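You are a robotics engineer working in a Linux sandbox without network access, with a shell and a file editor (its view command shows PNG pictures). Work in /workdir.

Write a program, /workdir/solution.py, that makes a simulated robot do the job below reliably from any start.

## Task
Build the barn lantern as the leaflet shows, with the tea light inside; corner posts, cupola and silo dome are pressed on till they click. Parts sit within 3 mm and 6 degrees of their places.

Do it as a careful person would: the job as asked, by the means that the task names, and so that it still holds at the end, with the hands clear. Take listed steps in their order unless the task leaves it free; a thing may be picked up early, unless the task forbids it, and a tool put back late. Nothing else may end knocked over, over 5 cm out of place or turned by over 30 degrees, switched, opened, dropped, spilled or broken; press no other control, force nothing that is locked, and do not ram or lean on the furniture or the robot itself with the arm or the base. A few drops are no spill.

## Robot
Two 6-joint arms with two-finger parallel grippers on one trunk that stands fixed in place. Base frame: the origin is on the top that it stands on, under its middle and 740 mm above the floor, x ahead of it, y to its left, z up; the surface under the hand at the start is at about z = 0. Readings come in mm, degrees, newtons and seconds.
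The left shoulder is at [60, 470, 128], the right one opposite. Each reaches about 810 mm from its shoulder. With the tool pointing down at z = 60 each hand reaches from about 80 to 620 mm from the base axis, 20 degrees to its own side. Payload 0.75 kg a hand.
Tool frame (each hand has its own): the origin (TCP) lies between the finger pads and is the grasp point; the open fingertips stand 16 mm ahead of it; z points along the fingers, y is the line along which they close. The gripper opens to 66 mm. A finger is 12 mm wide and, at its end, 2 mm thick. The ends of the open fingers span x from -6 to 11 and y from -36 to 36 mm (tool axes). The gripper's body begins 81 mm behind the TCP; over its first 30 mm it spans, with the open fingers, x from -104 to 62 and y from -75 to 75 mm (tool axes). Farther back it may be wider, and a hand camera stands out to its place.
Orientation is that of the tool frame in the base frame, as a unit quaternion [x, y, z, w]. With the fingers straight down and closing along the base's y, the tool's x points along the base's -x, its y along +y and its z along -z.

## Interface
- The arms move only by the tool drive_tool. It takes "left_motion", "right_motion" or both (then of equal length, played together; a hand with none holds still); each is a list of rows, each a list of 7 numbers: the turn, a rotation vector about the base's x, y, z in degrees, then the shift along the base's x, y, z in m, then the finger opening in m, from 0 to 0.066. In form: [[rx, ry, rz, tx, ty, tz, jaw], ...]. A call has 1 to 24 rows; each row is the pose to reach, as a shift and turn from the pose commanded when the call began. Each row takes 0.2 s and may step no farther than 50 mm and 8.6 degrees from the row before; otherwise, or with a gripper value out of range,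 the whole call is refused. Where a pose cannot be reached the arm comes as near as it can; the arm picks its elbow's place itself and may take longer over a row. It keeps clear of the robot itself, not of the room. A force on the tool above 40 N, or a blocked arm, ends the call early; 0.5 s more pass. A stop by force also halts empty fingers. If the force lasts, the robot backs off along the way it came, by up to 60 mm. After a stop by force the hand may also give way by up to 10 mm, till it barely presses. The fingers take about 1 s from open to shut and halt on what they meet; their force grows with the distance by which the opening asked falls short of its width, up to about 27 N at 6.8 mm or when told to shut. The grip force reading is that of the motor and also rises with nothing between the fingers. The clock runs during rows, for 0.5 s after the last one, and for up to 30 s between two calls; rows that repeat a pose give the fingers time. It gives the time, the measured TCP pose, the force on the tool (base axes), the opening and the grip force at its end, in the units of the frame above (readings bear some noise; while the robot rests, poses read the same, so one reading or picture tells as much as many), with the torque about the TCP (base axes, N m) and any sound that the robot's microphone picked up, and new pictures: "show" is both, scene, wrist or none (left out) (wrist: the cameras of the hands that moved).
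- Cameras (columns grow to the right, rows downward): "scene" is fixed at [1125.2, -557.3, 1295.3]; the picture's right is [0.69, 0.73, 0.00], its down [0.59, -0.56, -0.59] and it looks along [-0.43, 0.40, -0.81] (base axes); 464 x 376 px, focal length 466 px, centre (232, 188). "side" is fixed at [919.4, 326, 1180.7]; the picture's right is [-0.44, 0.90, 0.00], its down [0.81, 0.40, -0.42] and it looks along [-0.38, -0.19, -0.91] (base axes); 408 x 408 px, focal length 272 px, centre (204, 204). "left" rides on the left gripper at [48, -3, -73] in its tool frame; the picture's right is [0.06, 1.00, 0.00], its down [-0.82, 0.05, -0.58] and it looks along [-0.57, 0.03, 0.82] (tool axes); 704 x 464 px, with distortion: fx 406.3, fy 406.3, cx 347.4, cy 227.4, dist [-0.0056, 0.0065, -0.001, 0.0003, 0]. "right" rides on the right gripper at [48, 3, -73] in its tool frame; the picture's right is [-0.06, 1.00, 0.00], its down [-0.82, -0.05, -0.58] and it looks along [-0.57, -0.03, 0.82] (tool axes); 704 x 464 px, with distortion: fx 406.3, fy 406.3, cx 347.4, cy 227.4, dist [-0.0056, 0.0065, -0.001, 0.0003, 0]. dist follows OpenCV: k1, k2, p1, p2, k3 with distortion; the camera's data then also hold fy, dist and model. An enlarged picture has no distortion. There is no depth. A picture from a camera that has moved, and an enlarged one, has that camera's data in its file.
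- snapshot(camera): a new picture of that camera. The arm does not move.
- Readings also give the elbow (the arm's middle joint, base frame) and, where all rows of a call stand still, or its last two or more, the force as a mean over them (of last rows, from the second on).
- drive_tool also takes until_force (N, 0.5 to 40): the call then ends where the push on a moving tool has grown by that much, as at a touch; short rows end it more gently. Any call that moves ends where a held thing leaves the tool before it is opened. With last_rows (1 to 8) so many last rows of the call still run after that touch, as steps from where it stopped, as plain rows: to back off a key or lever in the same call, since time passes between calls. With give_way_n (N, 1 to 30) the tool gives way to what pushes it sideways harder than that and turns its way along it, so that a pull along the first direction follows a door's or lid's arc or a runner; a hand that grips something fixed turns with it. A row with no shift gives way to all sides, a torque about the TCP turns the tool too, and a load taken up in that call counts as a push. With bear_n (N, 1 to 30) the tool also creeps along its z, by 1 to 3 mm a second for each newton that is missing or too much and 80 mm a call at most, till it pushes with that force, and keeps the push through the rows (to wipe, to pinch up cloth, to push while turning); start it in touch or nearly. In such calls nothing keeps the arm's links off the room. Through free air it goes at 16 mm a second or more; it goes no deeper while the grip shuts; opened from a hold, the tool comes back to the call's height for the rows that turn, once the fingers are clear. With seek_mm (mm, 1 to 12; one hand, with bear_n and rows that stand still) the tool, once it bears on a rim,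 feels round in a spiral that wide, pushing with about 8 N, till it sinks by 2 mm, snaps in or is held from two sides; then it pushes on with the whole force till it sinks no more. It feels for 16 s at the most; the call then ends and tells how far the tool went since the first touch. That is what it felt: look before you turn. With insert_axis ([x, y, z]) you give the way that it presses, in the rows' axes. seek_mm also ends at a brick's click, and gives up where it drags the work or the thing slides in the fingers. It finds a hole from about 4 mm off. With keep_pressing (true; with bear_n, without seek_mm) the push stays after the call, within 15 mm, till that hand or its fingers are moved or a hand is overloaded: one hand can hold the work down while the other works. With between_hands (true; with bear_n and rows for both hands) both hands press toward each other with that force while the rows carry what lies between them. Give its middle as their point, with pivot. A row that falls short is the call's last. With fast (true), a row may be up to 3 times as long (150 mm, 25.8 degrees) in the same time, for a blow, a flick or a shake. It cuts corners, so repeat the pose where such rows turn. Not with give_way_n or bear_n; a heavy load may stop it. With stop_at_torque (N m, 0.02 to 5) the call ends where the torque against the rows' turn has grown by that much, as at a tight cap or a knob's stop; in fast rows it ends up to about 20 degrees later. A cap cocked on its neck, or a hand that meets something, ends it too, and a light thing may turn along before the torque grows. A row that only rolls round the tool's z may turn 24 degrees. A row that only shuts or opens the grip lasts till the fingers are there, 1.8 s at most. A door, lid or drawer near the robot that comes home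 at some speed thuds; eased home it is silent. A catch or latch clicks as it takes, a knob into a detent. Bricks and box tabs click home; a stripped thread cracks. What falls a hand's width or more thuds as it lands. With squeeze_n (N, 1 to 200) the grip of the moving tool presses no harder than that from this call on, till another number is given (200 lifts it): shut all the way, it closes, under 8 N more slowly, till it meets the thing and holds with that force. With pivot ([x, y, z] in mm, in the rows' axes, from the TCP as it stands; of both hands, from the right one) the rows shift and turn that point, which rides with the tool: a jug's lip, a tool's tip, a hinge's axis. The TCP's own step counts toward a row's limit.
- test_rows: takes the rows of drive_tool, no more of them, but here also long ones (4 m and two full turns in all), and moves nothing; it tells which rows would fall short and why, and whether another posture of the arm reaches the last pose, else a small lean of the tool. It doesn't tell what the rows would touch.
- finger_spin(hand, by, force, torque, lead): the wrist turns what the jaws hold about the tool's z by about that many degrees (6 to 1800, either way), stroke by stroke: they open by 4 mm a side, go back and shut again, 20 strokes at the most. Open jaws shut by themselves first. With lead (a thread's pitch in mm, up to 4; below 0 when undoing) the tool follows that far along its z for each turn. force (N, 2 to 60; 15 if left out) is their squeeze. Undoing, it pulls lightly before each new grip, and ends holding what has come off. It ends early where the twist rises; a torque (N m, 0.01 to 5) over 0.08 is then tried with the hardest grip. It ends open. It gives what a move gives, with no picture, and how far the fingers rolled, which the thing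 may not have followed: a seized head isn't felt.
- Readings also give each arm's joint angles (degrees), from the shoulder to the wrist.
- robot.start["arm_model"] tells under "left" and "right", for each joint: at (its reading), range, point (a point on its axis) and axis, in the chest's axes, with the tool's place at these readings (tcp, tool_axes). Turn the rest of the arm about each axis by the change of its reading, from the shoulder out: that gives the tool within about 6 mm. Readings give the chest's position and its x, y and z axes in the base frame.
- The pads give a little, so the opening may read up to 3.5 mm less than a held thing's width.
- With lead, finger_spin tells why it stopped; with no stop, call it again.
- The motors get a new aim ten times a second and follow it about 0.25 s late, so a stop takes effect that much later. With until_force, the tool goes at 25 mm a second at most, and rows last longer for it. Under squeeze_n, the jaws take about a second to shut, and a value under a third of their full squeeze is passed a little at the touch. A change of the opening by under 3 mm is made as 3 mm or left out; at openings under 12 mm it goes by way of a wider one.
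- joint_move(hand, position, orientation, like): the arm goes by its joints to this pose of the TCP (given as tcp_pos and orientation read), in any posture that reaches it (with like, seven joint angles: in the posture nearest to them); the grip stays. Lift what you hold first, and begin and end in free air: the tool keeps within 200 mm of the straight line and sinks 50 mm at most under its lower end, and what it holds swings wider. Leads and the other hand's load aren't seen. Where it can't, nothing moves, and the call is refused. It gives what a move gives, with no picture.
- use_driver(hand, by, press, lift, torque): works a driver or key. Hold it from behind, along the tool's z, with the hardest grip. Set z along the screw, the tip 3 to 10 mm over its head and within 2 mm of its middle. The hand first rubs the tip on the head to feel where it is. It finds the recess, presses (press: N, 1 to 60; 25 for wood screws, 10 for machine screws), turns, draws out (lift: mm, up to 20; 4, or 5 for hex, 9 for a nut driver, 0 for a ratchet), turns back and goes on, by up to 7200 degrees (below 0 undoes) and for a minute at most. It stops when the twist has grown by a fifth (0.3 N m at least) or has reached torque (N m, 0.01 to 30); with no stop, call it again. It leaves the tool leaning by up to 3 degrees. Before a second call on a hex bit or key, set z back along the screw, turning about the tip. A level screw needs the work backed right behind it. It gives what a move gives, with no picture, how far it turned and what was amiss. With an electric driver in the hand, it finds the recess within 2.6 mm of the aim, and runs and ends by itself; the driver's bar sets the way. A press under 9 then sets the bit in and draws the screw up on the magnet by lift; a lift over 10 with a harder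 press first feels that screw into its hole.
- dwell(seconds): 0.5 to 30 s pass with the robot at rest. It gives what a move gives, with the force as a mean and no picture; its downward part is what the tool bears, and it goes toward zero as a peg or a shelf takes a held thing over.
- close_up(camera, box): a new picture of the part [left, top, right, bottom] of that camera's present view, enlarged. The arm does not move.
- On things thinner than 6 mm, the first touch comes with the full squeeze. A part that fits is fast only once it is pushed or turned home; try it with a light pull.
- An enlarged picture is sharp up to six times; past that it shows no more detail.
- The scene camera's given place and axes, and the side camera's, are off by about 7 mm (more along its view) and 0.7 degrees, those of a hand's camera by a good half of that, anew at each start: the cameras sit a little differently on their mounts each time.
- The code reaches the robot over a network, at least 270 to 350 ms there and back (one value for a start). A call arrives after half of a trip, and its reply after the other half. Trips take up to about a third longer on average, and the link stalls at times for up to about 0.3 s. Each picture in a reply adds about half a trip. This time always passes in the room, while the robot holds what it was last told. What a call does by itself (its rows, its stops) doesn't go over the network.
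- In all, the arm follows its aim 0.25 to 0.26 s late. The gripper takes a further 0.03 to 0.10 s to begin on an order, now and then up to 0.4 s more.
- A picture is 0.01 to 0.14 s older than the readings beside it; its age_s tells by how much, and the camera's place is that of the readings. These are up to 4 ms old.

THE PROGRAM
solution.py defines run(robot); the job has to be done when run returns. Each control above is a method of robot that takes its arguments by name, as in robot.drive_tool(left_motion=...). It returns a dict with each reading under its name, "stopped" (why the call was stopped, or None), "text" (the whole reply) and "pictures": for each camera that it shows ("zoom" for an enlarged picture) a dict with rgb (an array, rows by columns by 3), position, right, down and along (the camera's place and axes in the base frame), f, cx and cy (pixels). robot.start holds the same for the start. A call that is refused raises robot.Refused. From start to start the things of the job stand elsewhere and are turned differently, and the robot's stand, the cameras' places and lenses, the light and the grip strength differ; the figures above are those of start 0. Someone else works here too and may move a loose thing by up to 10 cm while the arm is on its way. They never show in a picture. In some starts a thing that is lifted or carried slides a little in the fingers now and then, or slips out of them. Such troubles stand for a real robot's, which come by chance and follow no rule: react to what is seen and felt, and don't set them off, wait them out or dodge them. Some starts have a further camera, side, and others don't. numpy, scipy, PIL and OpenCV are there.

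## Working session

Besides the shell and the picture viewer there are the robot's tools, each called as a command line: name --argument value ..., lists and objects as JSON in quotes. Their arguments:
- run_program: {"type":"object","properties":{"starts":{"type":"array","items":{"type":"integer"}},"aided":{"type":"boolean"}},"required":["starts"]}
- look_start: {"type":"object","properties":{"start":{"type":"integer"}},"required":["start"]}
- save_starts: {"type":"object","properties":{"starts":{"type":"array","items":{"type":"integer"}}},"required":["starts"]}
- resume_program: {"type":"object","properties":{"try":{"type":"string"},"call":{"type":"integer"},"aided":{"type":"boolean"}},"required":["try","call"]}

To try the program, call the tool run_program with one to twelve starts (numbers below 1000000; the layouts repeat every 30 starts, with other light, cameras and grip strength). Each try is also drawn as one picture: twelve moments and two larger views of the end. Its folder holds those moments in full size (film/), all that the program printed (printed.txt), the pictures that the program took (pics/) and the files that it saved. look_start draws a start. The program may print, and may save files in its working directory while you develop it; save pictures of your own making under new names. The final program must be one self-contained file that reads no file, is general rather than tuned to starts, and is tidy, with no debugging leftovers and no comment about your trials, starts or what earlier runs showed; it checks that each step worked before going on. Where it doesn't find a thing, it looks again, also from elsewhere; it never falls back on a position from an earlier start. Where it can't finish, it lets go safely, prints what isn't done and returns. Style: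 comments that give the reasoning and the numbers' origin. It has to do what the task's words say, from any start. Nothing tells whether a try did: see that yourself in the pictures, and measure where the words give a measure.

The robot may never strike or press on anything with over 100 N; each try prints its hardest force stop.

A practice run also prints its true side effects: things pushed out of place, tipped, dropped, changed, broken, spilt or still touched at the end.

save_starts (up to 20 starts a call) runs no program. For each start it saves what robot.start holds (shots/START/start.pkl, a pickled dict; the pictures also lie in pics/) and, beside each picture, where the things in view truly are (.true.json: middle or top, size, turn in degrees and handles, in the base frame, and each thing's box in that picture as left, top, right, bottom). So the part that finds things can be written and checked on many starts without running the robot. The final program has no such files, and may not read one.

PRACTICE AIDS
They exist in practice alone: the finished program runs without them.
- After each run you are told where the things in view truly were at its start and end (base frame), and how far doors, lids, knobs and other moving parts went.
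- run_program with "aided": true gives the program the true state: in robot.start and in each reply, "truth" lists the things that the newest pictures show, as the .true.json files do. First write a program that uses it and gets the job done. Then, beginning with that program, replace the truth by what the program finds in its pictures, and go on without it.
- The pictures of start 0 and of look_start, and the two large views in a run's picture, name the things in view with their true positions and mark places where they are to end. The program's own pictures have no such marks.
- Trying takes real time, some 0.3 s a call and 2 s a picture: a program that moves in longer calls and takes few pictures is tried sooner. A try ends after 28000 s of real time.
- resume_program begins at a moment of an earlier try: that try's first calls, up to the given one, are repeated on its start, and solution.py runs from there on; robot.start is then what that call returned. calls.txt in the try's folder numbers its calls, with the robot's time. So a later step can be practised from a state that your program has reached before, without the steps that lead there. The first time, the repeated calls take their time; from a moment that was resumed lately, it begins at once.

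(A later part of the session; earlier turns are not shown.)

```bash
cd /workdir && cat src/01_geom.py src/06_arm.py src/07_hand.py src/08_bench.py
```

```text
"""Builds the barn lantern in the leaflet's order, with two soft arms.

The hands are some degrees from where they are read, and the seats take a part only from 2 mm off or less.
So nothing is done blind:

- Every thing is known as a shape, and is found by fitting the shape's lines to the edges in pictures.
- Looks at the lantern's base from many postures tell how each arm's readings are off.
- The base is moved to where both hands reach it.
- One hand holds a part over its seat, while the other one looks at both from the side. The part is then
  lowered by feel, pressed till it clicks if it is of that kind, let go, and measured in its seat.
- Whatever isn't as expected raises a Setback, which leads to a fresh look round and a new plan.
"""

import collections
import contextlib
import itertools

import cv2
import numpy as np
from scipy.optimize import least_squares, linear_sum_assignment
from scipy.sparse import csr_matrix
from scipy.sparse.csgraph import dijkstra
from scipy.spatial import ConvexHull, cKDTree
from scipy.spatial.transform import Rotation

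# ----------------------------------------------------------------------------
# Poses: 4 x 4 matrices; millimetres and degrees throughout
# ----------------------------------------------------------------------------

UP = np.array([0.0, 0.0, 1.0])


def unit(v):
    v = np.asarray(v, float)
    return v / np.maximum(np.linalg.norm(v, axis=-1, keepdims=True), 1e-12)


def pose(p=(0, 0, 0), R=np.eye(3)):
    T = np.eye(4)
    T[:3, :3], T[:3, 3] = R, p
    return T


def shift(x, y, z):
    return pose((x, y, z))


def turn(axis, degrees):
    """A turn about "x", "y" or "z"."""
    c, s = np.cos(np.radians(degrees)), np.sin(np.radians(degrees))
    i, j = {"x": (1, 2), "y": (2, 0), "z": (0, 1)}[axis]
    T = np.eye(4)
    T[i, i], T[i, j], T[j, i], T[j, j] = c, -s, s, c
    return T


def flat(x, y, z, yaw):
    return shift(x, y, z) @ turn("z", yaw)


def inv(T):
    return pose(-T[:3, :3].T @ T[:3, 3], T[:3, :3].T)


def apply(T, points):
    return np.asarray(points, float) @ T[:3, :3].T + T[:3, 3]


def twist(v):
    """The pose of a shift v[:3] and a rotation vector v[3:]."""
    return pose(v[:3], cv2.Rodrigues(np.radians(np.asarray(v[3:], float)))[0])


def untwist(T):
    return np.r_[T[:3, 3], Rotation.from_matrix(T[:3, :3]).as_rotvec(degrees=True)]


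def yaw_of(T):
    return np.degrees(np.arctan2(T[1, 0], T[0, 0]))


def wrap(degrees):
    return (degrees + 180) % 360 - 180


class Arm:
    """Moves one arm to true poses, although its joints are soft, stick and are read with offsets.

    The joints' figures come from comparing their aims with their readings, free and under load.
    """
    GIVE = np.array([0.8, 0.216, 0.252, 1.1, 0.7, 2.0])   # degrees by which a joint yields to 1 N m
    STICK = np.array([0.3, 0.18, 0.1, 0.08, 0.05, 0.3])   # degrees by which it trails when unloaded
    RUB = 0.45                                            # its friction grows by this share of the load

    def __init__(self, robot, name):
        self.robot, self.name = robot, name
        self.link = Linkage(robot.start["arm_model"][name], np.array(robot.start["chest position"]))
        self.offsets, self.root = np.zeros(6), np.eye(4)  # the joints' reading errors, and how its foot is off
        self.learnt = np.zeros((3, 6))  # the lag beyond the model, for each way a joint can go
        self.read(robot.start)
        self.jaw = min(self.gap, 66.0)
        self.aim = self.link.tool(self.q - self.lag(self.q, np.zeros(6, int)))
        self.aim_known = False

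    def read(self, reply):
        get = lambda key: reply[self.name + "_" + key]
        self.reading = pose(get("tcp_pos"), Rotation.from_quat(get("orientation")).as_matrix())
        self.q = self.link.solve(self.reading)[0]
        self.gap, self.force = get("finger_gap"), np.array(get("contact_force"))
        self.stop = reply.get("stopped") or next((reply[key] for key in reply if "out of reach" in key), None)

    def place(self, q):
        return self.root @ self.link.tool(q + self.offsets)

    @property
    def tool(self):
        return self.place(self.q)

    def solve(self, T):
        q, room = self.link.solve(inv(self.root) @ T)
        return q - self.offsets, np.minimum(room, self.link.room(q - self.offsets))

    def lag(self, q, way, force=(0, 0, 0), at=(0, 0, 0)):
        """How far the joints rest off their aim after going that way (1, -1, or 0 to stay put)."""
        sag = self.GIVE * self.link.torques(q, force, at)
        return sag - way * (self.STICK + self.RUB * np.abs(sag)) + self.learnt[way, np.arange(6)]

    def play(self, aims, **options):
        """Sends joint aims as rows, with more rows in between where a step is too long."""
        poses, before = [], self.link.solve(self.aim)[0]
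        for q in aims:
            step = untwist(inv(self.link.tool(before)) @ self.link.tool(q))
            n = int(max(np.linalg.norm(step[:3]) / 40, np.linalg.norm(step[3:]) / 7.5)) + 1
            poses += [self.link.tool(x) for x in np.linspace(before, q, n + 1)[1:]]
            before = q
        for i in range(0, len(poses), 24):
            rows = [[*untwist(T @ inv(self.aim))[3:], *(T - self.aim)[:3, 3] / 1000, self.jaw / 1000]
                    for T in poses[i:i + 24]]
            self.read(self.robot.drive_tool(**{self.name + "_motion": np.array(rows).tolist()}, **options))
            self.aim = poses[i:i + 24][-1]
            if self.stop:
                self.aim, self.aim_known = self.link.tool(self.q - self.lag(self.q, np.zeros(6, int))), False
                return False
        return True

    def find_aim(self):
        """Rows count from the last aim, which isn't told; a joint move sets it outright."""
        self.read(self.robot.joint_move(hand=self.name, position=self.aim[:3, 3].tolist(),
                                        orientation=Rotation.from_matrix(self.aim[:3, :3]).as_quat().tolist(),
                                        like=self.link.to_reading(self.q)))
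        self.aim_known = True

    def follow(self, path, push=0.0, still=0.03, **options):
        """Leads the joints along a path, each aimed ahead by as much as it will trail.

        With push, they are aimed further by as much as they yield when the fingertips press down so hard.
        """
        aims, before = [], self.q
        for q in path:
            way = (np.sign(q - before) * (np.abs(q - before) > still)).astype(int)
            aims.append(np.clip(q - self.lag(q, way, push * UP, PAD), *(self.link.limits + (1, -1)).T))
            before = np.where(way != 0, q, before)
        self.way = way
        return self.play(aims, **options)

    def straight(self, T, step=8.0, **options):
        start = self.tool
        v = untwist(inv(start) @ T)
        n = int(max(np.linalg.norm(v[:3]) / step, np.linalg.norm(v[3:]) / 5)) + 1
        return self.follow([self.solve(start @ twist(v * (i + 1) / n))[0] for i in range(n)], **options)

    def settle(self, T, at=PAD, within=0.8):
        """Corrects until a point of the tool is about that near its place, and tells whether it is.

        Every move scatters by more than half a millimetre, so each try is content with a little less.
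        """
        goal = self.solve(T)[0]
        for patience in np.linspace(1, 4, 14):
            self.learnt[self.way, np.arange(6)] += np.clip(0.3 * (self.q - goal), -0.15, 0.15) * (self.way != 0)
            miss = np.linalg.norm((apply(self.tool, at) - apply(T, at)) * (1, 1, 0.6)) / within
            if miss < patience:
                break
            if self.force[2] > 18:  # it rests on something; friction alone shows as 10 N at most in this direction
                self.straight(shift(0, 0, 0.5) @ self.tool)
                break
            self.follow([goal])
        return miss < 4

    def fingers(self, jaw, **options):
        self.jaw = float(np.clip(jaw, 0, 66))
        self.play([self.link.solve(self.aim)[0]], **options)


# ----------------------------------------------------------------------------
# Hands: an arm with its body and camera, which finds its way among the things
# ----------------------------------------------------------------------------

class Setback(Exception):
    """Something didn't go as planned; a fresh look and another try may help."""


def separation(these, those, enough=30.0):
    """The least distance between two sets of bodies, less what they are grown by."""
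    least, those = enough, [(b, inv(b.world)) for b in those]
    for a in these:
        A = a.world
        for b, back in those:
            T, spare = back @ A, a.grow + b.grow
            reach = (np.abs(T[:3, :3]) @ (a.shape.high - a.shape.low) + b.shape.high - b.shape.low) / 2
            if (np.abs(apply(T, a.shape.middle) - b.shape.middle) - reach).max() - spare < least:
                least = min(least, b.shape.distance(apply(T, a.shape.cloud)).min() - spare,
                            a.shape.distance(apply(inv(T), b.shape.cloud)).min() - spare)
    return least


def gripper(tool, gap):
    """The two fingers and the palm on a tool frame."""
    return [Frame(shift(0, side * gap / 2, 0), tool, FINGERS[side], 0.5) for side in (-1, 1)] + [
        Frame(np.eye(4), tool, PALM, 3)]


def cramped(q):
    """Whether the hand would come near its own arm in these postures."""
    return (q[..., 2] > 150) | (q[..., 1] < -55)


class Camera:
    def __init__(self, robot, name, frame):
        self.robot, self.name = robot, name
        self.lens = View(robot.start["pictures"][name], frame)

    def take(self, point=None, half=0.0):
        """A new picture: all of it, or enlarged to show half mm on every side of a point."""
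        share = 1 if point is None else max(2 * half * self.lens.scale(point) / self.lens.size[1], 1 / 6)
        if share > 0.8:
            return self.robot.snapshot(camera=self.name)["pictures"][self.name]
        size = np.round(self.lens.size * share)
        corner = np.clip(np.round(self.lens.project([point])[0] - size / 2), 0, self.lens.size - size)
        box = [int(edge) for edge in (*corner, *(corner + size))]
        return self.robot.close_up(camera=self.name, box=box)["pictures"]["zoom"]


class Hand(Arm):
    PACE = np.array([3.5, 3.5, 4.5, 7, 7, 7])  # degrees a row; about 180 mm a second at the tool
    MARGIN = 25.0                              # at that pace it strays from its way by up to 15 mm

    def __init__(self, robot, name, bench):
        self.frame, self.bench, self.load, self.shunned = Frame(np.eye(4)), bench, None, []
        super().__init__(robot, name)
        self.told_mount = inv(self.reading) @ camera_pose(robot.start["pictures"][name])
        self.mount = Frame(self.told_mount, self.frame)
        self.camera = Camera(robot, name, self.mount)
        # Above its own side of the table, where it hides nothing and is in nobody's way.
        self.rest = self.solve(shift(330, 1.1 * self.link.shoulder[1], 280) @ turn("y", 180))[0]

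    def read(self, reply):
        super().read(reply)
        self.frame.local = self.tool
        self.bench.clicked |= any(word in str(reply.get("heard")) for word in ("snap", "click"))

    def play(self, aims, **options):
        """As the arm's, but a stop or a lost load is a setback."""
        stop = None if super().play(aims, **options) else self.stop
        if stop and self.load:
            super().play([self.link.solve(self.aim)[0]] * 6)  # time for empty fingers to shut
        if self.load and self.gap < 1.5:
            part = self.drop_load()
            fall = apply(part.world, part.shape.cloud)[:, 2].min() - self.bench.ground(part.middle[None])[0]
            part.local, part.doubted = shift(0, 0, -max(fall, 0)) @ part.local, True
            raise Setback(f"the {part.name} has slipped out of the {self.name} hand")
        if stop:
            raise Setback(f"the {self.name} arm has stopped: {stop}")

    def sink(self, home, at, pushes, until=-2.5):
        """Leads a point of the tool straight down toward its place at the pose home, or to a height above that.

        Whenever it doesn't get on, the next of the pushes is used. It ends at a click. Returns the height left.
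        """
        height = lambda: (apply(self.tool, at) - apply(home, at))[2]
        for push in pushes:
            while (before := height()) > until and not self.bench.clicked:
                step = 2 if before < until + 14 else 6
                self.straight(shift(0, 0, before - step) @ home, 3, push=push)
                if before - height() < 0.7:
                    break
        return height()

    @contextlib.contextmanager
    def trying(self, T):
        """If the work at this tool pose ends in a setback, later plans shun the pose."""
        self.shunned.append(T)
        yield
        self.shunned.pop()

    def drop_load(self):
        part, self.load = self.load, None
        part.put(part.world)
        return part

    def bodies(self, q=None, gap=None):
        """The arm's pieces, and what it carries, as they stand now or would at q."""
        q = self.q if q is None else q
        shoulder, elbow, _, tool = (self.root @ T for T in self.link.links(q + self.offsets))
        load = [Frame(tool @ self.load.local, None, self.load.shape)] if self.load else []
        return [*gripper(Frame(tool), self.gap if gap is None else gap),
                Frame(elbow, None, FOREARM, 4), Frame(shoulder, None, UPPER_ARM, 4), *load]

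    def clearance(self, q, gap=None, ignore=(), enough=30.0):
        things = [body for body in self.bench.obstacles() if body not in ignore]
        if self.other not in ignore:
            things += [Frame(body.world, None, body.shape, body.grow + 10) for body in self.other.bodies()]
        return separation(self.bodies(q, gap), things, enough)

    def strain(self, T):
        """How awkward these tool poses are for the arm: 0 is easy, infinite is out of reach."""
        q, room = self.solve(T)
        cost = (np.clip(10 - room, 0, None) / 8) ** 2 + (q[..., 3] / 85) ** 4
        for S in self.shunned:  # what has failed before costs more, as does all within about 15 degrees and 30 mm
            cost = cost + 1.5 * np.exp(-(((T - S)[..., :3, :] / (0.4, 0.4, 0.4, 30)) ** 2).sum((-2, -1)))
        # The robot keeps the hand off its trunk, behind the shoulders, and off the arm's own foot.
        foot = self.link.shoulder - 60 * UP
        barred = (np.abs(q[..., 0]) > 88) | (np.linalg.norm(T[..., :3, 3] - foot, axis=-1) < 165)
        return np.where((room < 1.5) | (np.abs(q[..., 3]) > 110) | cramped(q) | barred, np.inf, cost)

    def way_out(self, q, gap):
        """Short straight steps from a tight spot to where the hand is free. The list begins with q."""
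        T, first = self.place(q), self.clearance(q, gap)
        back, inward = -T[:3, 2], unit((self.link.shoulder - T[:3, 3]) * (1, 1, 0))
        ways = [(min(first, self.MARGIN), [q])]
        for direction in (UP, back, UP + back, 2 * UP + inward, UP + 2 * inward) if first < self.MARGIN else ():
            path, room = [q], first
            while len(path) < 12 and room < self.MARGIN:
                P = pose(12 * len(path) * unit(direction)) @ T
                path = path + [self.solve(P)[0]]
                room, before = self.clearance(path[-1], gap), room
                if self.strain(P) == np.inf or room < min(first, before, 12) - 1.5:
                    break
                ways.append((min(room, self.MARGIN), path))
        return max(ways, key=lambda way: way[0] - len(way[1]) / 2)[1]

    def route(self, goal):
        """Joint angles along a free way to goal: out of a tight spot, over raised points if need be, and in."""
        def raised(q, up, back):
            lift = pose(apply(turn("z", q[0]), (-back, 0, up)))
            return np.r_[q[0], self.link.solve(lift @ self.link.tool(q))[0][1:3], q[3:]]

        gap = max(self.gap, self.jaw)
        if self.clearance(goal, gap) < -3:
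            return None
        way_out, way_in = self.way_out(self.q, gap), self.way_out(goal, gap)[::-1]
        ends = way_out[-1], way_in[0]
        first, last = (self.clearance(q, gap) for q in ends)
        lifts = [None, (50, 0), (30, 80), (100, 40), (90, 150), (170, 110), (170, 220)]
        ways = [[ends[0], *[raised(q, *lift) for q, lift in zip(ends, pair) if lift], ends[1]]
                for pair in itertools.product(lifts, lifts)]
        ways = [way for way in ways if not any(map(cramped, way[1:-1]))]
        rows = lambda way: np.r_[0, np.cumsum(np.abs(np.diff(way, axis=0) / self.PACE).max(1))]
        for margin, way in itertools.product((self.MARGIN, 12), sorted(ways, key=lambda way: rows(way)[-1])):
            marks = rows(way) * self.MARGIN / margin  # a narrow way is taken more slowly
            n = int(marks[-1]) + 3
            pace = np.minimum(np.minimum(np.arange(n), np.arange(n)[::-1]) + 1, 3)  # eased at both ends
            at = np.cumsum(pace) / pace.sum() * marks[-1]
            path = np.array([np.interp(at, marks, joint) for joint in np.transpose(way)]).T
            # Near its ends a way need only be as free as they are.
            need = np.minimum(margin, np.minimum(first + 3 * at, last + 3 * (marks[-1] - at))) - 2
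            if path[:, 2].min() > min(25, self.q[2] - 1) and all(
                    self.clearance(q, gap, enough=least) >= least for q, least in zip(path, need)):
                return [*way_out[1:], *path, *way_in[1:]]
        return None

    def travel(self, goal):
        """Goes to these joint angles; the other hand makes way if it has to."""
        path = self.route(goal)
        if path is None and (aside := self.other.route(self.other.rest)):
            self.other.follow(aside)
            path = self.route(goal)
        if path is None:
            raise Setback(f"the {self.name} hand finds no free way")
        self.learnt *= 0.5  # it holds only in part for another posture
        self.follow(path)

    def park(self):
        if np.abs(self.q - self.rest).max() > 5:
            self.travel(self.rest)
        if not self.aim_known:
            self.find_aim()

    def look(self, point=None, halves=(0.0,)):
        """Views from this hand. Their camera hangs on a frame of its own, the tool as it stood then."""
        pictures = [self.camera.take(point, half) for half in halves]
        self.q = self.link.solve(camera_pose(pictures[-1]) @ inv(self.told_mount))[0]
        self.frame.local = self.tool
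        camera = Frame(self.mount.local, Frame(self.tool))
        return [View(picture, camera, self.bench.screens()) for picture in pictures]

    def viewpoints(self, point, distances, elevations):
        """Postures that show a point between the open fingers: joint angles, their cost and the camera's place."""
        holds = np.array([turn("z", 90 + roll) @ shift(0, 0, -d) @ turn("x", nod) @ inv(self.mount.local)
                          for roll in steps(75, 25) for d in distances for nod in (-14, 0, 14)])
        sights = np.array([pose(point) @ turn("z", a) @ turn("y", 90 + e)
                           for a in range(0, 360, 15) for e in elevations])
        T = (sights[:, None] @ holds).reshape(-1, 4, 4)
        cost = self.strain(T) + np.resize([0, 0.2, 0.7], len(T))
        T = T[cost < 2]
        return self.solve(T)[0], cost[cost < 2], (T @ self.mount.local)[:, :3, 3]


# ----------------------------------------------------------------------------
# The bench: where everything is believed to be
# ----------------------------------------------------------------------------

class Thing(Frame):
    def __init__(self, name, shape=None, grow=-0.15):
        self.name, self.kind = name, KIT.get(name)
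        self.known = False    # it has been found
        self.doubted = False  # it is to be looked for before the work goes on
        super().__init__(np.eye(4), None, shape or self.kind.shape, grow)


class Seat(Frame):
    """Where a part belongs. Once filled it follows its part, and so do the seats on top of it."""

    def __init__(self, name, parent, local, earlier=(), entry=None):
        self.name, self.kind, self.part, self.entry = name, KIT[name], None, entry or KIT[name].entry
        self.earlier = earlier  # the seats of the leaflet's steps before this one's
        self.home, self.clicked, self.presses = local, False, 0
        super().__init__(local, parent, self.kind.shape)

    @property
    def done(self):
        """Whether no more is to be done for it; what three full presses leave silent is reported at the end."""
        return bool(self.part) and (self.clicked or not self.kind.clicks or self.presses >= 3)

    def alike(self, T):
        """Of the poses in which the part looks as it does at T, the one nearest to this seat's."""
        if self.kind.ways == Kind.ROUND:
            return T @ turn("z", yaw_of(inv(T) @ self.world))
        return max(T @ self.kind.spins, key=lambda S: (S * self.world)[:3, :3].sum())

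    def holds(self, part):
        """Whether the part sits in its place. The job allows 3 mm and 6 degrees; some is kept for measuring errors."""
        error = inv(self.parent.world @ self.home) @ self.alike(part.world)
        off = apply(error, self.shape.middle) - self.shape.middle
        return np.linalg.norm(off) < 2.6 and abs(yaw_of(error)) < 4 and np.linalg.norm(untwist(error)[3:]) < 5.5

    def fill(self, part):
        self.put(self.parent.world @ self.home if self.clicked else self.alike(part.world), self.parent)
        self.part, part.parent, part.local = part, self, np.eye(4)

    def clear(self):
        self.part.put(self.part.world)
        self.part, self.local = None, self.home


class Bench:
    def __init__(self, robot):
        self.table = Frame(np.eye(4), None, blocks((-500, 1500, -1500, 1500, -100, 0), spacing=3000), 0)
        self.base, self.leaflet = Thing("base"), Thing("leaflet", leaflet_shape(), 8)
        self.trays = {side: Thing("tray", tray_shape(side)) for side in (-1, 1)}
        self.parts = [Thing(name) for step in LEAFLET for name, _, _ in step]
        self.steps, self.seats, frames = [], [], {"base": self.base}
        for step in LEAFLET:
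            self.steps.append([Seat(name, frames[under], local, self.seats) for name, under, local in step])
            self.seats = self.seats + self.steps[-1]
            frames[self.seats[-1].name] = self.seats[-1]
        self.expected = []
        self.daring = 0.0     # by so many mm plans may pass things more closely than usual
        self.clicked = False  # a click has been heard since this was cleared
        self.hands = [Hand(robot, name, self) for name in ("right", "left")]
        for hand, other in (self.hands, self.hands[::-1]):
            hand.other = other

    @contextlib.contextmanager
    def keeping_high(self):
        """While it isn't known where things stand, the hands stay above the tallest part."""
        self.table.local = shift(0, 0, 100)
        try:
            yield
        finally:
            self.table.local = np.eye(4)

    @contextlib.contextmanager
    def expecting(self, seats):
        """For so long, plans count these seats as filled already."""
        before, self.expected = self.expected, self.expected + [seat for seat in seats if not seat.part]
        try:
            yield
        finally:
            self.expected = before

    def park(self):
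        for hand in sorted(self.hands, key=lambda hand: np.abs(hand.q - hand.rest).max()):
            hand.park()

    def free_hand(self, point):
        """The hand on that side of the table, unless it holds something."""
        hand = self.hands[int(point[1] > 0)]
        return hand.other if hand.load else hand

    def things(self):
        return [t for t in (self.base, self.leaflet, *self.trays.values(), *self.parts) if t.known]

    def obstacles(self):
        loads = [hand.load for hand in self.hands]
        return [self.table, *self.expected] + [thing for thing in self.things() if thing not in loads]

    def screens(self):
        return [body for hand in self.hands for body in hand.bodies()[:5]]

    def lantern(self):
        return [self.base] + [seat.part for seat in self.seats if seat.part]

    def next_seats(self):
        """What is left of the leaflet's first unfinished step."""
        return next(filter(None, ([seat for seat in step if not seat.done] for step in self.steps)), [])

    def loose(self, name=None):
        return [p for p in self.parts if p not in self.lantern() and name in (None, p.name)]

    def flats(self):
        return [self.table, self.base, *self.trays.values()]

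    def ground(self, places):
        """The height of the table, tray or base under these places."""
        heights = np.zeros(len(places))
        for thing, top in [(self.base, YARD)] + [(tray, FELT) for tray in self.trays.values()]:
            if thing.known:
                probes = np.c_[places[:, :2], np.full(len(places), 4.0)]
                heights[thing.shape.distance(apply(inv(thing.world), probes)) < 0] = top
        return heights
```

```bash
cd /workdir && grep -c truth solution.py; grep -n "open(\|pickle\|import " solution.py; mkdir -p tmp/src030 && cp src/*.py tmp/src030/ && cp solution.py tmp/src030/solution.py; df -h /workdir | tail -1; free -g | head -2
```

```text
0
14:import collections
15:import contextlib
16:import itertools
18:import cv2
19:import numpy as np
20:from scipy.optimize import least_squares, linear_sum_assignment
21:from scipy.sparse import csr_matrix
22:from scipy.sparse.csgraph import dijkstra
23:from scipy.spatial import ConvexHull, cKDTree
24:from scipy.spatial.transform import Rotation
/dev/vda        252G   23G   59G  28% /
               total        used        free      shared  buff/cache   available
Mem:               3           0           3           0           0           3
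```

run_program --starts '[20,21,22,23,24,25,26,27,28,29]' --aided false

```text
start 20: the program ran to its end; ended at 4514 s after 1760 calls; force stops 0; side effects: none; picture: runs/030_start20/film.png
truly, at the start (base frame, mm): barn yard base middle [508.0, -34.0, 7.0], turned 80.0 degrees; led tea light middle [584.0, -317.0, 27.0], turned 12.0 degrees; barn side wall middle [503.0, -245.0, 40.0], turned 77.0 degrees; barn side wall middle [551.0, 148.0, 40.0], turned 81.0 degrees; barn door wall middle [435.0, -360.0, 60.0], turned 77.0 degrees; barn rear wall middle [531.0, 280.0, 60.0], turned 81.0 degrees; barn roof middle [357.0, -320.0, 43.0], turned 159.0 degrees; fish weather vane middle [348.0, 265.0, 15.0], turned -138.0 degrees; barn silo middle [475.0, 316.0, 58.0], turned 73.0 degrees; picket fence middle [476.0, 154.0, 28.0], turned 81.0 degrees; barn corner post middle [534.0, -417.0, 45.0], turned 77.0 degrees; barn corner post middle [645.0, 295.0, 45.0], turned 81.0 degrees; barn corner post middle [547.0, -364.0, 45.0], turned 77.0 degrees; barn corner post middle [636.0, 241.0, 45.0], turned 81.0 degrees; barn cupola middle [316.0, 141.0, 14.0], turned 169.0 degrees; silo dome middle [657.0, 57.0, 16.0], turned 46.0 degrees
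truly, at the end (base frame, mm): barn yard base middle [377.0, -10.0, 7.0], turned 82.0 degrees; led tea light middle [373.0, -37.0, 24.0], turned -3.0 degrees; barn side wall middle [367.0, -79.0, 47.0], turned -8.0 degrees; barn side wall middle [379.0, 4.0, 47.0], turned 172.0 degrees; barn door wall middle [419.0, -44.0, 67.0], turned 82.0 degrees; barn rear wall middle [327.0, -31.0, 67.0], turned 82.0 degrees; barn roof middle [373.0, -38.0, 107.0], turned -98.0 degrees; fish weather vane middle [348.0, 265.0, 15.0], turned -138.0 degrees; barn silo middle [475.0, 316.0, 58.0], turned 74.0 degrees; picket fence middle [476.0, 154.0, 28.0], turned 81.0 degrees; barn corner post middle [322.0, -72.0, 42.0], turned 82.0 degrees; barn corner post middle [334.0, 11.0, 42.0], turned 82.0 degrees; barn corner post middle [413.0, -85.0, 42.0], turned 82.0 degrees; barn corner post middle [425.0, -2.0, 42.0], turned 82.0 degrees; barn cupola middle [316.0, 141.0, 14.0], turned 169.0 degrees; silo dome middle [657.0, 57.0, 16.0], turned 46.0 degrees
Setback: the cupola is not to be seen.
Setback: the cupola is not to be seen.
Setback: the cupola is not to be seen.
Setback: the cupola is not to be seen.
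Setback: the cupola is not to be seen.
Setback: the cupola is not to be seen.
Setback: the cupola is not to be seen.
Setback: the cupola is not to be seen.
Setback: the cupola is not to be seen.
Setback: the cupola is not to be seen.
Setback: the cupola is not to be seen.
Setback: the cupola is not to be seen.
Giving up: the cupola can't be fitted.
Not done: a cupola is not in its place.
Not done: a vane is not in its place.
Not done: a silo is not in its place.
Not done: a dome is not in its place.
Not done: a fence is not in its place.

start 21: the program ran to its end; ended at 2165 s after 1256 calls; force stops 0; side effects: none; picture: runs/030_start21/film.png
truly, at the start (base frame, mm): barn yard base middle [474.0, 69.0, 7.0], turned -91.0 degrees; led tea light middle [521.0, -301.0, 27.0], turned 108.0 degrees; barn side wall middle [508.0, -143.0, 40.0], turned 86.0 degrees; barn side wall middle [576.0, 272.0, 40.0], turned 90.0 degrees; barn door wall middle [460.0, -267.0, 60.0], turned 86.0 degrees; barn rear wall middle [536.0, 399.0, 60.0], turned 90.0 degrees; barn roof middle [389.0, -187.0, 43.0], turned -92.0 degrees; fish weather vane middle [375.0, 402.0, 15.0], turned -34.0 degrees; barn silo middle [487.0, 459.0, 58.0], turned 130.0 degrees; picket fence middle [501.0, 267.0, 28.0], turned 90.0 degrees; barn corner post middle [567.0, -307.0, 45.0], turned 86.0 degrees; barn corner post middle [646.0, 432.0, 45.0], turned 90.0 degrees; barn corner post middle [571.0, -252.0, 45.0], turned 86.0 degrees; barn corner post middle [646.0, 377.0, 45.0], turned 90.0 degrees; barn cupola middle [349.0, 326.0, 14.0], turned -154.0 degrees; silo dome middle [672.0, 244.0, 20.0], turned 142.0 degrees
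truly, at the end (base frame, mm): barn yard base middle [394.0, 51.0, 7.0], turned 90.0 degrees; led tea light middle [393.0, 23.0, 24.0], turned -164.0 degrees; barn side wall middle [394.0, -19.0, 47.0], turned 0.0 degrees; barn side wall middle [394.0, 65.0, 47.0], turned 180.0 degrees; barn door wall middle [440.0, 23.0, 67.0], turned -90.0 degrees; barn rear wall middle [348.0, 23.0, 67.0], turned -90.0 degrees; barn roof middle [395.0, 23.0, 107.0], turned 90.0 degrees; fish weather vane middle [395.0, 23.0, 173.0], turned 90.0 degrees; barn silo middle [372.0, 112.0, 55.0], turned -27.0 degrees; picket fence middle [442.0, 112.0, 25.0], turned -90.0 degrees; barn corner post middle [440.0, -19.0, 42.0], turned 179.0 degrees; barn corner post middle [348.0, 65.0, 42.0], turned 0.0 degrees; barn corner post middle [348.0, -19.0, 42.0], turned -180.0 degrees; barn corner post middle [440.0, 65.0, 42.0], turned 0.0 degrees; barn cupola middle [395.0, 23.0, 152.0], turned 114.0 degrees; silo dome middle [372.0, 112.0, 109.0], turned 55.0 degrees

start 22: the program ran to its end; ended at 2452 s after 1354 calls; force stops 0; side effects: none; picture: runs/030_start22/film.png
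truly, at the start (base frame, mm): barn yard base middle [501.0, 27.0, 7.0], turned 167.0 degrees; led tea light middle [647.0, -119.0, 23.0], turned -140.0 degrees; barn side wall middle [545.0, -181.0, 40.0], turned 78.0 degrees; barn side wall middle [581.0, 222.0, 40.0], turned 82.0 degrees; barn door wall middle [479.0, -297.0, 60.0], turned 78.0 degrees; barn rear wall middle [559.0, 353.0, 60.0], turned 82.0 degrees; barn roof middle [406.0, -222.0, 43.0], turned -119.0 degrees; fish weather vane middle [403.0, 199.0, 23.0], turned -11.0 degrees; barn silo middle [507.0, 354.0, 58.0], turned 35.0 degrees; picket fence middle [506.0, 227.0, 28.0], turned 82.0 degrees; barn corner post middle [580.0, -352.0, 45.0], turned 78.0 degrees; barn corner post middle [673.0, 371.0, 45.0], turned 82.0 degrees; barn corner post middle [591.0, -298.0, 45.0], turned 78.0 degrees; barn corner post middle [665.0, 316.0, 45.0], turned 82.0 degrees; barn cupola middle [409.0, 158.0, 14.0], turned -122.0 degrees; silo dome middle [649.0, 225.0, 20.0], turned 42.0 degrees
truly, at the end (base frame, mm): barn yard base middle [425.0, 52.0, 7.0], turned 79.0 degrees; led tea light middle [419.0, 25.0, 24.0], turned -111.0 degrees; barn side wall middle [412.0, -16.0, 47.0], turned -11.0 degrees; barn side wall middle [428.0, 66.0, 47.0], turned 169.0 degrees; barn door wall middle [465.0, 16.0, 67.0], turned -101.0 degrees; barn rear wall middle [374.0, 33.0, 67.0], turned -101.0 degrees; barn roof middle [419.0, 25.0, 107.0], turned 79.0 degrees; fish weather vane middle [420.0, 25.0, 173.0], turned 79.0 degrees; barn silo middle [416.0, 117.0, 55.0], turned 71.0 degrees; picket fence middle [484.0, 103.0, 25.0], turned 79.0 degrees; barn corner post middle [456.0, -26.0, 42.0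], turned 79.0 degrees; barn corner post middle [382.0, 75.0, 42.0], turned -11.0 degrees; barn corner post middle [366.0, -8.0, 42.0], turned -11.0 degrees; barn corner post middle [473.0, 57.0, 42.0], turned -11.0 degrees; barn cupola middle [419.0, 25.0, 152.0], turned 98.0 degrees; silo dome middle [416.0, 117.0, 109.0], turned 72.0 degrees

start 23: the program ran to its end; ended at 2273 s after 1271 calls; force stops 0; side effects: none; picture: runs/030_start23/film.png
truly, at the start (base frame, mm): barn yard base middle [441.0, -43.0, 7.0], turned -106.0 degrees; led tea light middle [626.0, -209.0, 23.0], turned 28.0 degrees; barn side wall middle [532.0, -270.0, 40.0], turned 78.0 degrees; barn side wall middle [557.0, 140.0, 40.0], turned 85.0 degrees; barn door wall middle [467.0, -386.0, 60.0], turned 78.0 degrees; barn rear wall middle [528.0, 270.0, 60.0], turned 85.0 degrees; barn roof middle [417.0, -266.0, 43.0], turned 78.0 degrees; fish weather vane middle [341.0, 201.0, 15.0], turned 97.0 degrees; barn silo middle [483.0, 258.0, 58.0], turned 14.0 degrees; picket fence middle [481.0, 141.0, 28.0], turned 85.0 degrees; barn corner post middle [568.0, -441.0, 45.0], turned 78.0 degrees; barn corner post middle [640.0, 293.0, 45.0], turned 85.0 degrees; barn corner post middle [579.0, -387.0, 45.0], turned 78.0 degrees; barn corner post middle [635.0, 238.0, 45.0], turned 85.0 degrees; barn cupola middle [405.0, 142.0, 22.0], turned -58.0 degrees; silo dome middle [656.0, 137.0, 20.0], turned -37.0 degrees
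truly, at the end (base frame, mm): barn yard base middle [399.0, -25.0, 7.0], turned 74.0 degrees; led tea light middle [392.0, -51.0, 24.0], turned 38.0 degrees; barn side wall middle [379.0, -92.0, 47.0], turned 164.0 degrees; barn side wall middle [403.0, -11.0, 47.0], turned 164.0 degrees; barn door wall middle [435.0, -65.0, 67.0], turned 74.0 degrees; barn rear wall middle [347.0, -39.0, 67.0], turned 74.0 degrees; barn roof middle [392.0, -52.0, 107.0], turned 74.0 degrees; fish weather vane middle [392.0, -52.0, 173.0], turned 74.0 degrees; barn silo middle [396.0, 40.0, 55.0], turned 144.0 degrees; picket fence middle [463.0, 21.0, 25.0], turned 74.0 degrees; barn corner post middle [447.0, -24.0, 42.0], turned -16.0 degrees; barn corner post middle [359.0, 2.0, 42.0], turned 74.0 degrees; barn corner post middle [424.0, -105.0, 42.0], turned 164.0 degrees; barn corner post middle [335.0, -79.0, 42.0], turned -16.0 degrees; barn cupola middle [392.0, -52.0, 152.0], turned 103.0 degrees; silo dome middle [396.0, 40.0, 109.0], turned 43.0 degrees

start 24: the program ran to its end; ended at 2700 s after 1378 calls; force stops 0; side effects: none; picture: runs/030_start24/film.png
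truly, at the start (base frame, mm): barn yard base middle [421.0, 133.0, 7.0], turned 4.0 degrees; led tea light middle [608.0, 17.0, 27.0], turned 11.0 degrees; barn side wall middle [551.0, -38.0, 40.0], turned 98.0 degrees; barn side wall middle [452.0, 371.0, 40.0], turned 104.0 degrees; barn door wall middle [530.0, -170.0, 60.0], turned 98.0 degrees; barn rear wall middle [382.0, 485.0, 60.0], turned 104.0 degrees; barn roof middle [442.0, -74.0, 43.0], turned 98.0 degrees; fish weather vane middle [265.0, 264.0, 4.0], turned -83.0 degrees; barn silo middle [280.0, 394.0, 58.0], turned 160.0 degrees; picket fence middle [380.0, 348.0, 28.0], turned 104.0 degrees; barn corner post middle [644.0, -186.0, 45.0], turned 98.0 degrees; barn corner post middle [480.0, 544.0, 45.0], turned 104.0 degrees; barn corner post middle [636.0, -132.0, 45.0], turned 98.0 degrees; barn corner post middle [494.0, 491.0, 45.0], turned 104.0 degrees; barn cupola middle [339.0, 284.0, 22.0], turned 140.0 degrees; silo dome middle [544.0, 371.0, 20.0], turned 158.0 degrees
truly, at the end (base frame, mm): barn yard base middle [398.0, 132.0, 7.0], turned 48.0 degrees; led tea light middle [379.0, 112.0, 24.0], turned -44.0 degrees; barn side wall middle [351.0, 81.0, 47.0], turned 138.0 degrees; barn side wall middle [408.0, 143.0, 47.0], turned 138.0 degrees; barn door wall middle [414.0, 81.0, 67.0], turned 48.0 degrees; barn rear wall middle [346.0, 143.0, 67.0], turned 48.0 degrees; barn roof middle [379.0, 112.0, 107.0], turned -132.0 degrees; fish weather vane middle [379.0, 113.0, 173.0], turned 48.0 degrees; barn silo middle [424.0, 193.0, 55.0], turned 124.0 degrees; picket fence middle [476.0, 146.0, 25.0], turned 48.0 degrees; barn corner post middle [385.0, 50.0, 42.0],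 turned -132.0 degrees; barn corner post middle [374.0, 174.0, 42.0], turned 47.0 degrees; barn corner post middle [442.0, 112.0, 42.0], turned -133.0 degrees; barn corner post middle [317.0, 112.0, 42.0], turned 47.0 degrees; barn cupola middle [379.0, 112.0, 152.0], turned 67.0 degrees; silo dome middle [424.0, 193.0, 109.0], turned 156.0 degrees

start 25: the program ran to its end; ended at 2838 s after 1420 calls; force stops 0; side effects: none; picture: runs/030_start25/film.png
truly, at the start (base frame, mm): barn yard base middle [492.0, 224.0, 7.0], turned -3.0 degrees; led tea light middle [632.0, -25.0, 27.0], turned -82.0 degrees; barn side wall middle [547.0, 1.0, 40.0], turned 106.0 degrees; barn side wall middle [460.0, 412.0, 40.0], turned 101.0 degrees; barn door wall middle [544.0, -132.0, 60.0], turned 106.0 degrees; barn rear wall middle [396.0, 529.0, 60.0], turned 101.0 degrees; barn roof middle [444.0, -49.0, 43.0], turned 106.0 degrees; fish weather vane middle [324.0, 310.0, 15.0], turned -126.0 degrees; barn silo middle [302.0, 507.0, 58.0], turned 139.0 degrees; picket fence middle [387.0, 393.0, 28.0], turned 101.0 degrees; barn corner post middle [659.0, -134.0, 45.0], turned 106.0 degrees; barn corner post middle [497.0, 583.0, 45.0], turned 101.0 degrees; barn corner post middle [643.0, -81.0, 45.0], turned 106.0 degrees; barn corner post middle [508.0, 529.0, 45.0], turned 101.0 degrees; barn cupola middle [251.0, 441.0, 14.0], turned 139.0 degrees; silo dome middle [575.0, 433.0, 18.0], turned 102.0 degrees
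truly, at the end (base frame, mm): barn yard base middle [405.0, 156.0, 7.0], turned 55.0 degrees; led tea light middle [389.0, 134.0, 24.0], turned 36.0 degrees; barn side wall middle [365.0, 98.0, 47.0], turned 145.0 degrees; barn side wall middle [413.0, 168.0, 47.0], turned 145.0 degrees; barn door wall middle [426.0, 106.0, 67.0], turned 55.0 degrees; barn rear wall middle [351.0, 159.0, 67.0], turned 55.0 degrees; barn roof middle [389.0, 133.0, 107.0], turned -125.0 degrees; fish weather vane middle [389.0, 133.0, 173.0], turned 55.0 degrees; barn silo middle [423.0, 219.0, 55.0], turned -125.0 degrees; picket fence middle [480.0, 179.0, 25.0], turned 55.0 degrees; barn corner post middle [402.0, 72.0, 42.0], turned -125.0 degrees; barn corner post middle [376.0, 194.0, 42.0], turned 55.0 degrees; barn corner post middle [451.0, 141.0, 42.0], turned -128.0 degrees; barn corner post middle [327.0, 125.0, 42.0], turned 55.0 degrees; barn cupola middle [389.0, 133.0, 152.0], turned 114.0 degrees; silo dome middle [423.0, 219.0, 109.0], turned -53.0 degrees
Setback: no hand can take the tea light to its seat.
Setback: no hand can take the tea light to its seat.
Setback: no hand can take the tea light to its seat.
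Setback: no hand can take the tea light to its seat.

start 26: the program ran to its end; ended at 2381 s after 1376 calls; force stops 0; side effects: none; picture: runs/030_start26/film.png
truly, at the start (base frame, mm): barn yard base middle [473.0, 74.0, 7.0], turned -88.0 degrees; led tea light middle [593.0, -90.0, 27.0], turned -71.0 degrees; barn side wall middle [526.0, -156.0, 40.0], turned 106.0 degrees; barn side wall middle [540.0, 278.0, 40.0], turned 89.0 degrees; barn door wall middle [521.0, -289.0, 60.0], turned 106.0 degrees; barn rear wall middle [502.0, 405.0, 60.0], turned 89.0 degrees; barn roof middle [422.0, -205.0, 43.0], turned 106.0 degrees; fish weather vane middle [364.0, 204.0, 15.0], turned -12.0 degrees; barn silo middle [377.0, 468.0, 58.0], turned -130.0 degrees; picket fence middle [465.0, 274.0, 28.0], turned 89.0 degrees; barn corner post middle [636.0, -291.0, 45.0], turned 106.0 degrees; barn corner post middle [612.0, 436.0, 45.0], turned 89.0 degrees; barn corner post middle [621.0, -238.0, 45.0], turned 106.0 degrees; barn corner post middle [611.0, 381.0, 45.0], turned 89.0 degrees; barn cupola middle [323.0, 329.0, 14.0], turned 89.0 degrees; silo dome middle [655.0, 327.0, 19.0], turned 42.0 degrees
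truly, at the end (base frame, mm): barn yard base middle [396.0, 26.0, 7.0], turned 81.0 degrees; led tea light middle [392.0, -1.0, 24.0], turned -22.0 degrees; barn side wall middle [384.0, -43.0, 47.0], turned 171.0 degrees; barn side wall middle [398.0, 39.0, 47.0], turned 171.0 degrees; barn door wall middle [437.0, -10.0, 67.0], turned -99.0 degrees; barn rear wall middle [346.0, 5.0, 67.0], turned 81.0 degrees; barn roof middle [391.0, -2.0, 107.0], turned -99.0 degrees; fish weather vane middle [391.0, -2.0, 173.0], turned 81.0 degrees; barn silo middle [384.0, 91.0, 55.0], turned -108.0 degrees; picket fence middle [453.0, 79.0, 25.0], turned -99.0 degrees; barn corner post middle [430.0, -51.0, 42.0], turned 170.0 degrees; barn corner post middle [443.0, 32.0, 42.0], turned -100.0 degrees; barn corner post middle [339.0, -36.0, 42.0], turned 171.0 degrees; barn corner post middle [352.0, 47.0, 42.0], turned 81.0 degrees; barn cupola middle [391.0, -2.0, 152.0], turned -169.0 degrees; silo dome middle [384.0, 91.0, 109.0], turned -20.0 degrees
Setback: the base is not to be seen.
Setback: the left hand finds no free way.

start 27: the program ran to its end; ended at 2344 s after 1267 calls; force stops 0; side effects: none; picture: runs/030_start27/film.png
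truly, at the start (base frame, mm): barn yard base middle [432.0, 48.0, 7.0], turned 101.0 degrees; led tea light middle [538.0, -297.0, 27.0], turned 76.0 degrees; barn side wall middle [520.0, -172.0, 40.0], turned 90.0 degrees; barn side wall middle [523.0, 269.0, 40.0], turned 87.0 degrees; barn door wall middle [480.0, -299.0, 60.0], turned 90.0 degrees; barn rear wall middle [490.0, 398.0, 60.0], turned 87.0 degrees; barn roof middle [407.0, -192.0, 43.0], turned 90.0 degrees; fish weather vane middle [327.0, 269.0, 15.0], turned 63.0 degrees; barn silo middle [441.0, 381.0, 58.0], turned -174.0 degrees; picket fence middle [448.0, 268.0, 28.0], turned 87.0 degrees; barn corner post middle [590.0, -332.0, 45.0], turned 90.0 degrees; barn corner post middle [602.0, 424.0, 45.0], turned 87.0 degrees; barn corner post middle [590.0, -277.0, 45.0], turned 90.0 degrees; barn corner post middle [599.0, 369.0, 45.0], turned 87.0 degrees; barn cupola middle [370.0, 214.0, 22.0], turned 126.0 degrees; silo dome middle [622.0, 226.0, 20.0], turned -164.0 degrees
truly, at the end (base frame, mm): barn yard base middle [375.0, 70.0, 7.0], turned 87.0 degrees; led tea light middle [373.0, 42.0, 24.0], turned -3.0 degrees; barn side wall middle [370.0, 0.0, 47.0], turned -3.0 degrees; barn side wall middle [376.0, 84.0, 47.0], turned -3.0 degrees; barn door wall middle [419.0, 39.0, 67.0], turned -93.0 degrees; barn rear wall middle [327.0, 44.0, 67.0], turned 87.0 degrees; barn roof middle [373.0, 41.0, 107.0], turned -93.0 degrees; fish weather vane middle [373.0, 41.0, 173.0], turned 87.0 degrees; barn silo middle [356.0, 132.0, 55.0], turned -9.0 degrees; picket fence middle [427.0, 129.0, 25.0], turned 87.0 degrees; barn corner post middle [325.0, 3.0, 42.0], turned 87.0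 degrees; barn corner post middle [330.0, 86.0, 42.0], turned -4.0 degrees; barn corner post middle [417.0, -3.0, 42.0], turned 177.0 degrees; barn corner post middle [422.0, 81.0, 42.0], turned -3.0 degrees; barn cupola middle [373.0, 41.0, 152.0], turned 40.0 degrees; silo dome middle [356.0, 132.0, 109.0], turned 101.0 degrees
Setback: the tea light is no longer where it was.
Setback: the cupola is no longer where it was.

start 28: the program ran to its end; ended at 2414 s after 1323 calls; force stops 0; side effects: none; picture: runs/030_start28/film.png
truly, at the start (base frame, mm): barn yard base middle [558.0, 74.0, 7.0], turned 17.0 degrees; led tea light middle [672.0, -63.0, 23.0], turned -66.0 degrees; barn side wall middle [567.0, -150.0, 40.0], turned 102.0 degrees; barn side wall middle [487.0, 261.0, 40.0], turned 100.0 degrees; barn door wall middle [555.0, -283.0, 60.0], turned 102.0 degrees; barn rear wall middle [425.0, 379.0, 60.0], turned 100.0 degrees; barn roof middle [454.0, -239.0, 43.0], turned 32.0 degrees; fish weather vane middle [326.0, 141.0, 15.0], turned 3.0 degrees; barn silo middle [308.0, 367.0, 58.0], turned -117.0 degrees; picket fence middle [414.0, 243.0, 28.0], turned 100.0 degrees; barn corner post middle [669.0, -291.0, 45.0], turned 102.0 degrees; barn corner post middle [527.0, 431.0, 45.0], turned 100.0 degrees; barn corner post middle [658.0, -238.0, 45.0], turned 102.0 degrees; barn corner post middle [537.0, 377.0, 45.0], turned 100.0 degrees; barn cupola middle [269.0, 251.0, 11.0], turned -179.0 degrees; silo dome middle [572.0, 215.0, 20.0], turned -157.0 degrees
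truly, at the end (base frame, mm): barn yard base middle [395.0, -4.0, 7.0], turned 92.0 degrees; led tea light middle [396.0, -31.0, 24.0], turned 36.0 degrees; barn side wall middle [398.0, -73.0, 47.0], turned 2.0 degrees; barn side wall middle [395.0, 10.0, 47.0], turned 2.0 degrees; barn door wall middle [442.0, -31.0, 67.0], turned 92.0 degrees; barn rear wall middle [350.0, -34.0, 67.0], turned 92.0 degrees; barn roof middle [396.0, -32.0, 107.0], turned 92.0 degrees; fish weather vane middle [397.0, -32.0, 173.0], turned 93.0 degrees; barn silo middle [371.0, 57.0, 55.0], turned -168.0 degrees; picket fence middle [441.0, 59.0, 25.0], turned -88.0 degrees; barn corner post middle [444.0, -72.0, 42.0], turned -177.0 degrees; barn corner post middle [349.0, 8.0, 42.0], turned -88.0 degrees; barn corner post middle [352.0, -76.0, 42.0], turned -88.0 degrees; barn corner post middle [441.0, 12.0, 42.0], turned -178.0 degrees; barn cupola middle [396.0, -32.0, 152.0], turned 126.0 degrees; silo dome middle [371.0, 57.0, 109.0], turned -25.0 degrees
Setback: no hand can take the tea light to its seat.
Setback: no hand can take the tea light to its seat.
Setback: no hand can take the tea light to its seat.

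start 29: the program ran to its end; ended at 2191 s after 1227 calls; force stops 0; side effects: none; picture: runs/030_start29/film.png
truly, at the start (base frame, mm): barn yard base middle [463.0, -5.0, 7.0], turned 87.0 degrees; led tea light middle [626.0, -253.0, 27.0], turned 96.0 degrees; barn side wall middle [541.0, -209.0, 40.0], turned 85.0 degrees; barn side wall middle [564.0, 184.0, 40.0], turned 87.0 degrees; barn door wall middle [491.0, -332.0, 60.0], turned 85.0 degrees; barn rear wall middle [530.0, 312.0, 60.0], turned 87.0 degrees; barn roof middle [427.0, -220.0, 43.0], turned 85.0 degrees; fish weather vane middle [341.0, 265.0, 15.0], turned -6.0 degrees; barn silo middle [576.0, 355.0, 58.0], turned 84.0 degrees; picket fence middle [489.0, 182.0, 28.0], turned 87.0 degrees; barn corner post middle [598.0, -374.0, 45.0], turned 85.0 degrees; barn corner post middle [641.0, 340.0, 45.0], turned 87.0 degrees; barn corner post middle [602.0, -319.0, 45.0], turned 85.0 degrees; barn corner post middle [638.0, 285.0, 45.0], turned 87.0 degrees; barn cupola middle [360.0, 187.0, 19.0], turned -163.0 degrees; silo dome middle [652.0, 105.0, 17.0], turned 5.0 degrees
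truly, at the end (base frame, mm): barn yard base middle [406.0, 17.0, 7.0], turned 88.0 degrees; led tea light middle [405.0, -10.0, 24.0], turned 144.0 degrees; barn side wall middle [404.0, -53.0, 47.0], turned -2.0 degrees; barn side wall middle [407.0, 31.0, 47.0], turned 178.0 degrees; barn door wall middle [451.0, -13.0, 67.0], turned 88.0 degrees; barn rear wall middle [359.0, -9.0, 67.0], turned 88.0 degrees; barn roof middle [405.0, -11.0, 107.0], turned -92.0 degrees; fish weather vane middle [404.0, -10.0, 173.0], turned 88.0 degrees; barn silo middle [387.0, 80.0, 55.0], turned 125.0 degrees; picket fence middle [457.0, 77.0, 25.0], turned 88.0 degrees; barn corner post middle [449.0, -55.0, 42.0], turned 178.0 degrees; barn corner post middle [361.0, 33.0, 42.0], turned -3.0 degrees; barn corner post middle [357.0, -51.0, 42.0], turned 178.0 degrees; barn corner post middle [452.0, 29.0, 42.0], turned -3.0 degrees; barn cupola middle [405.0, -11.0, 152.0], turned -87.0 degrees; silo dome middle [387.0, 80.0, 109.0], turned 164.0 degrees
```

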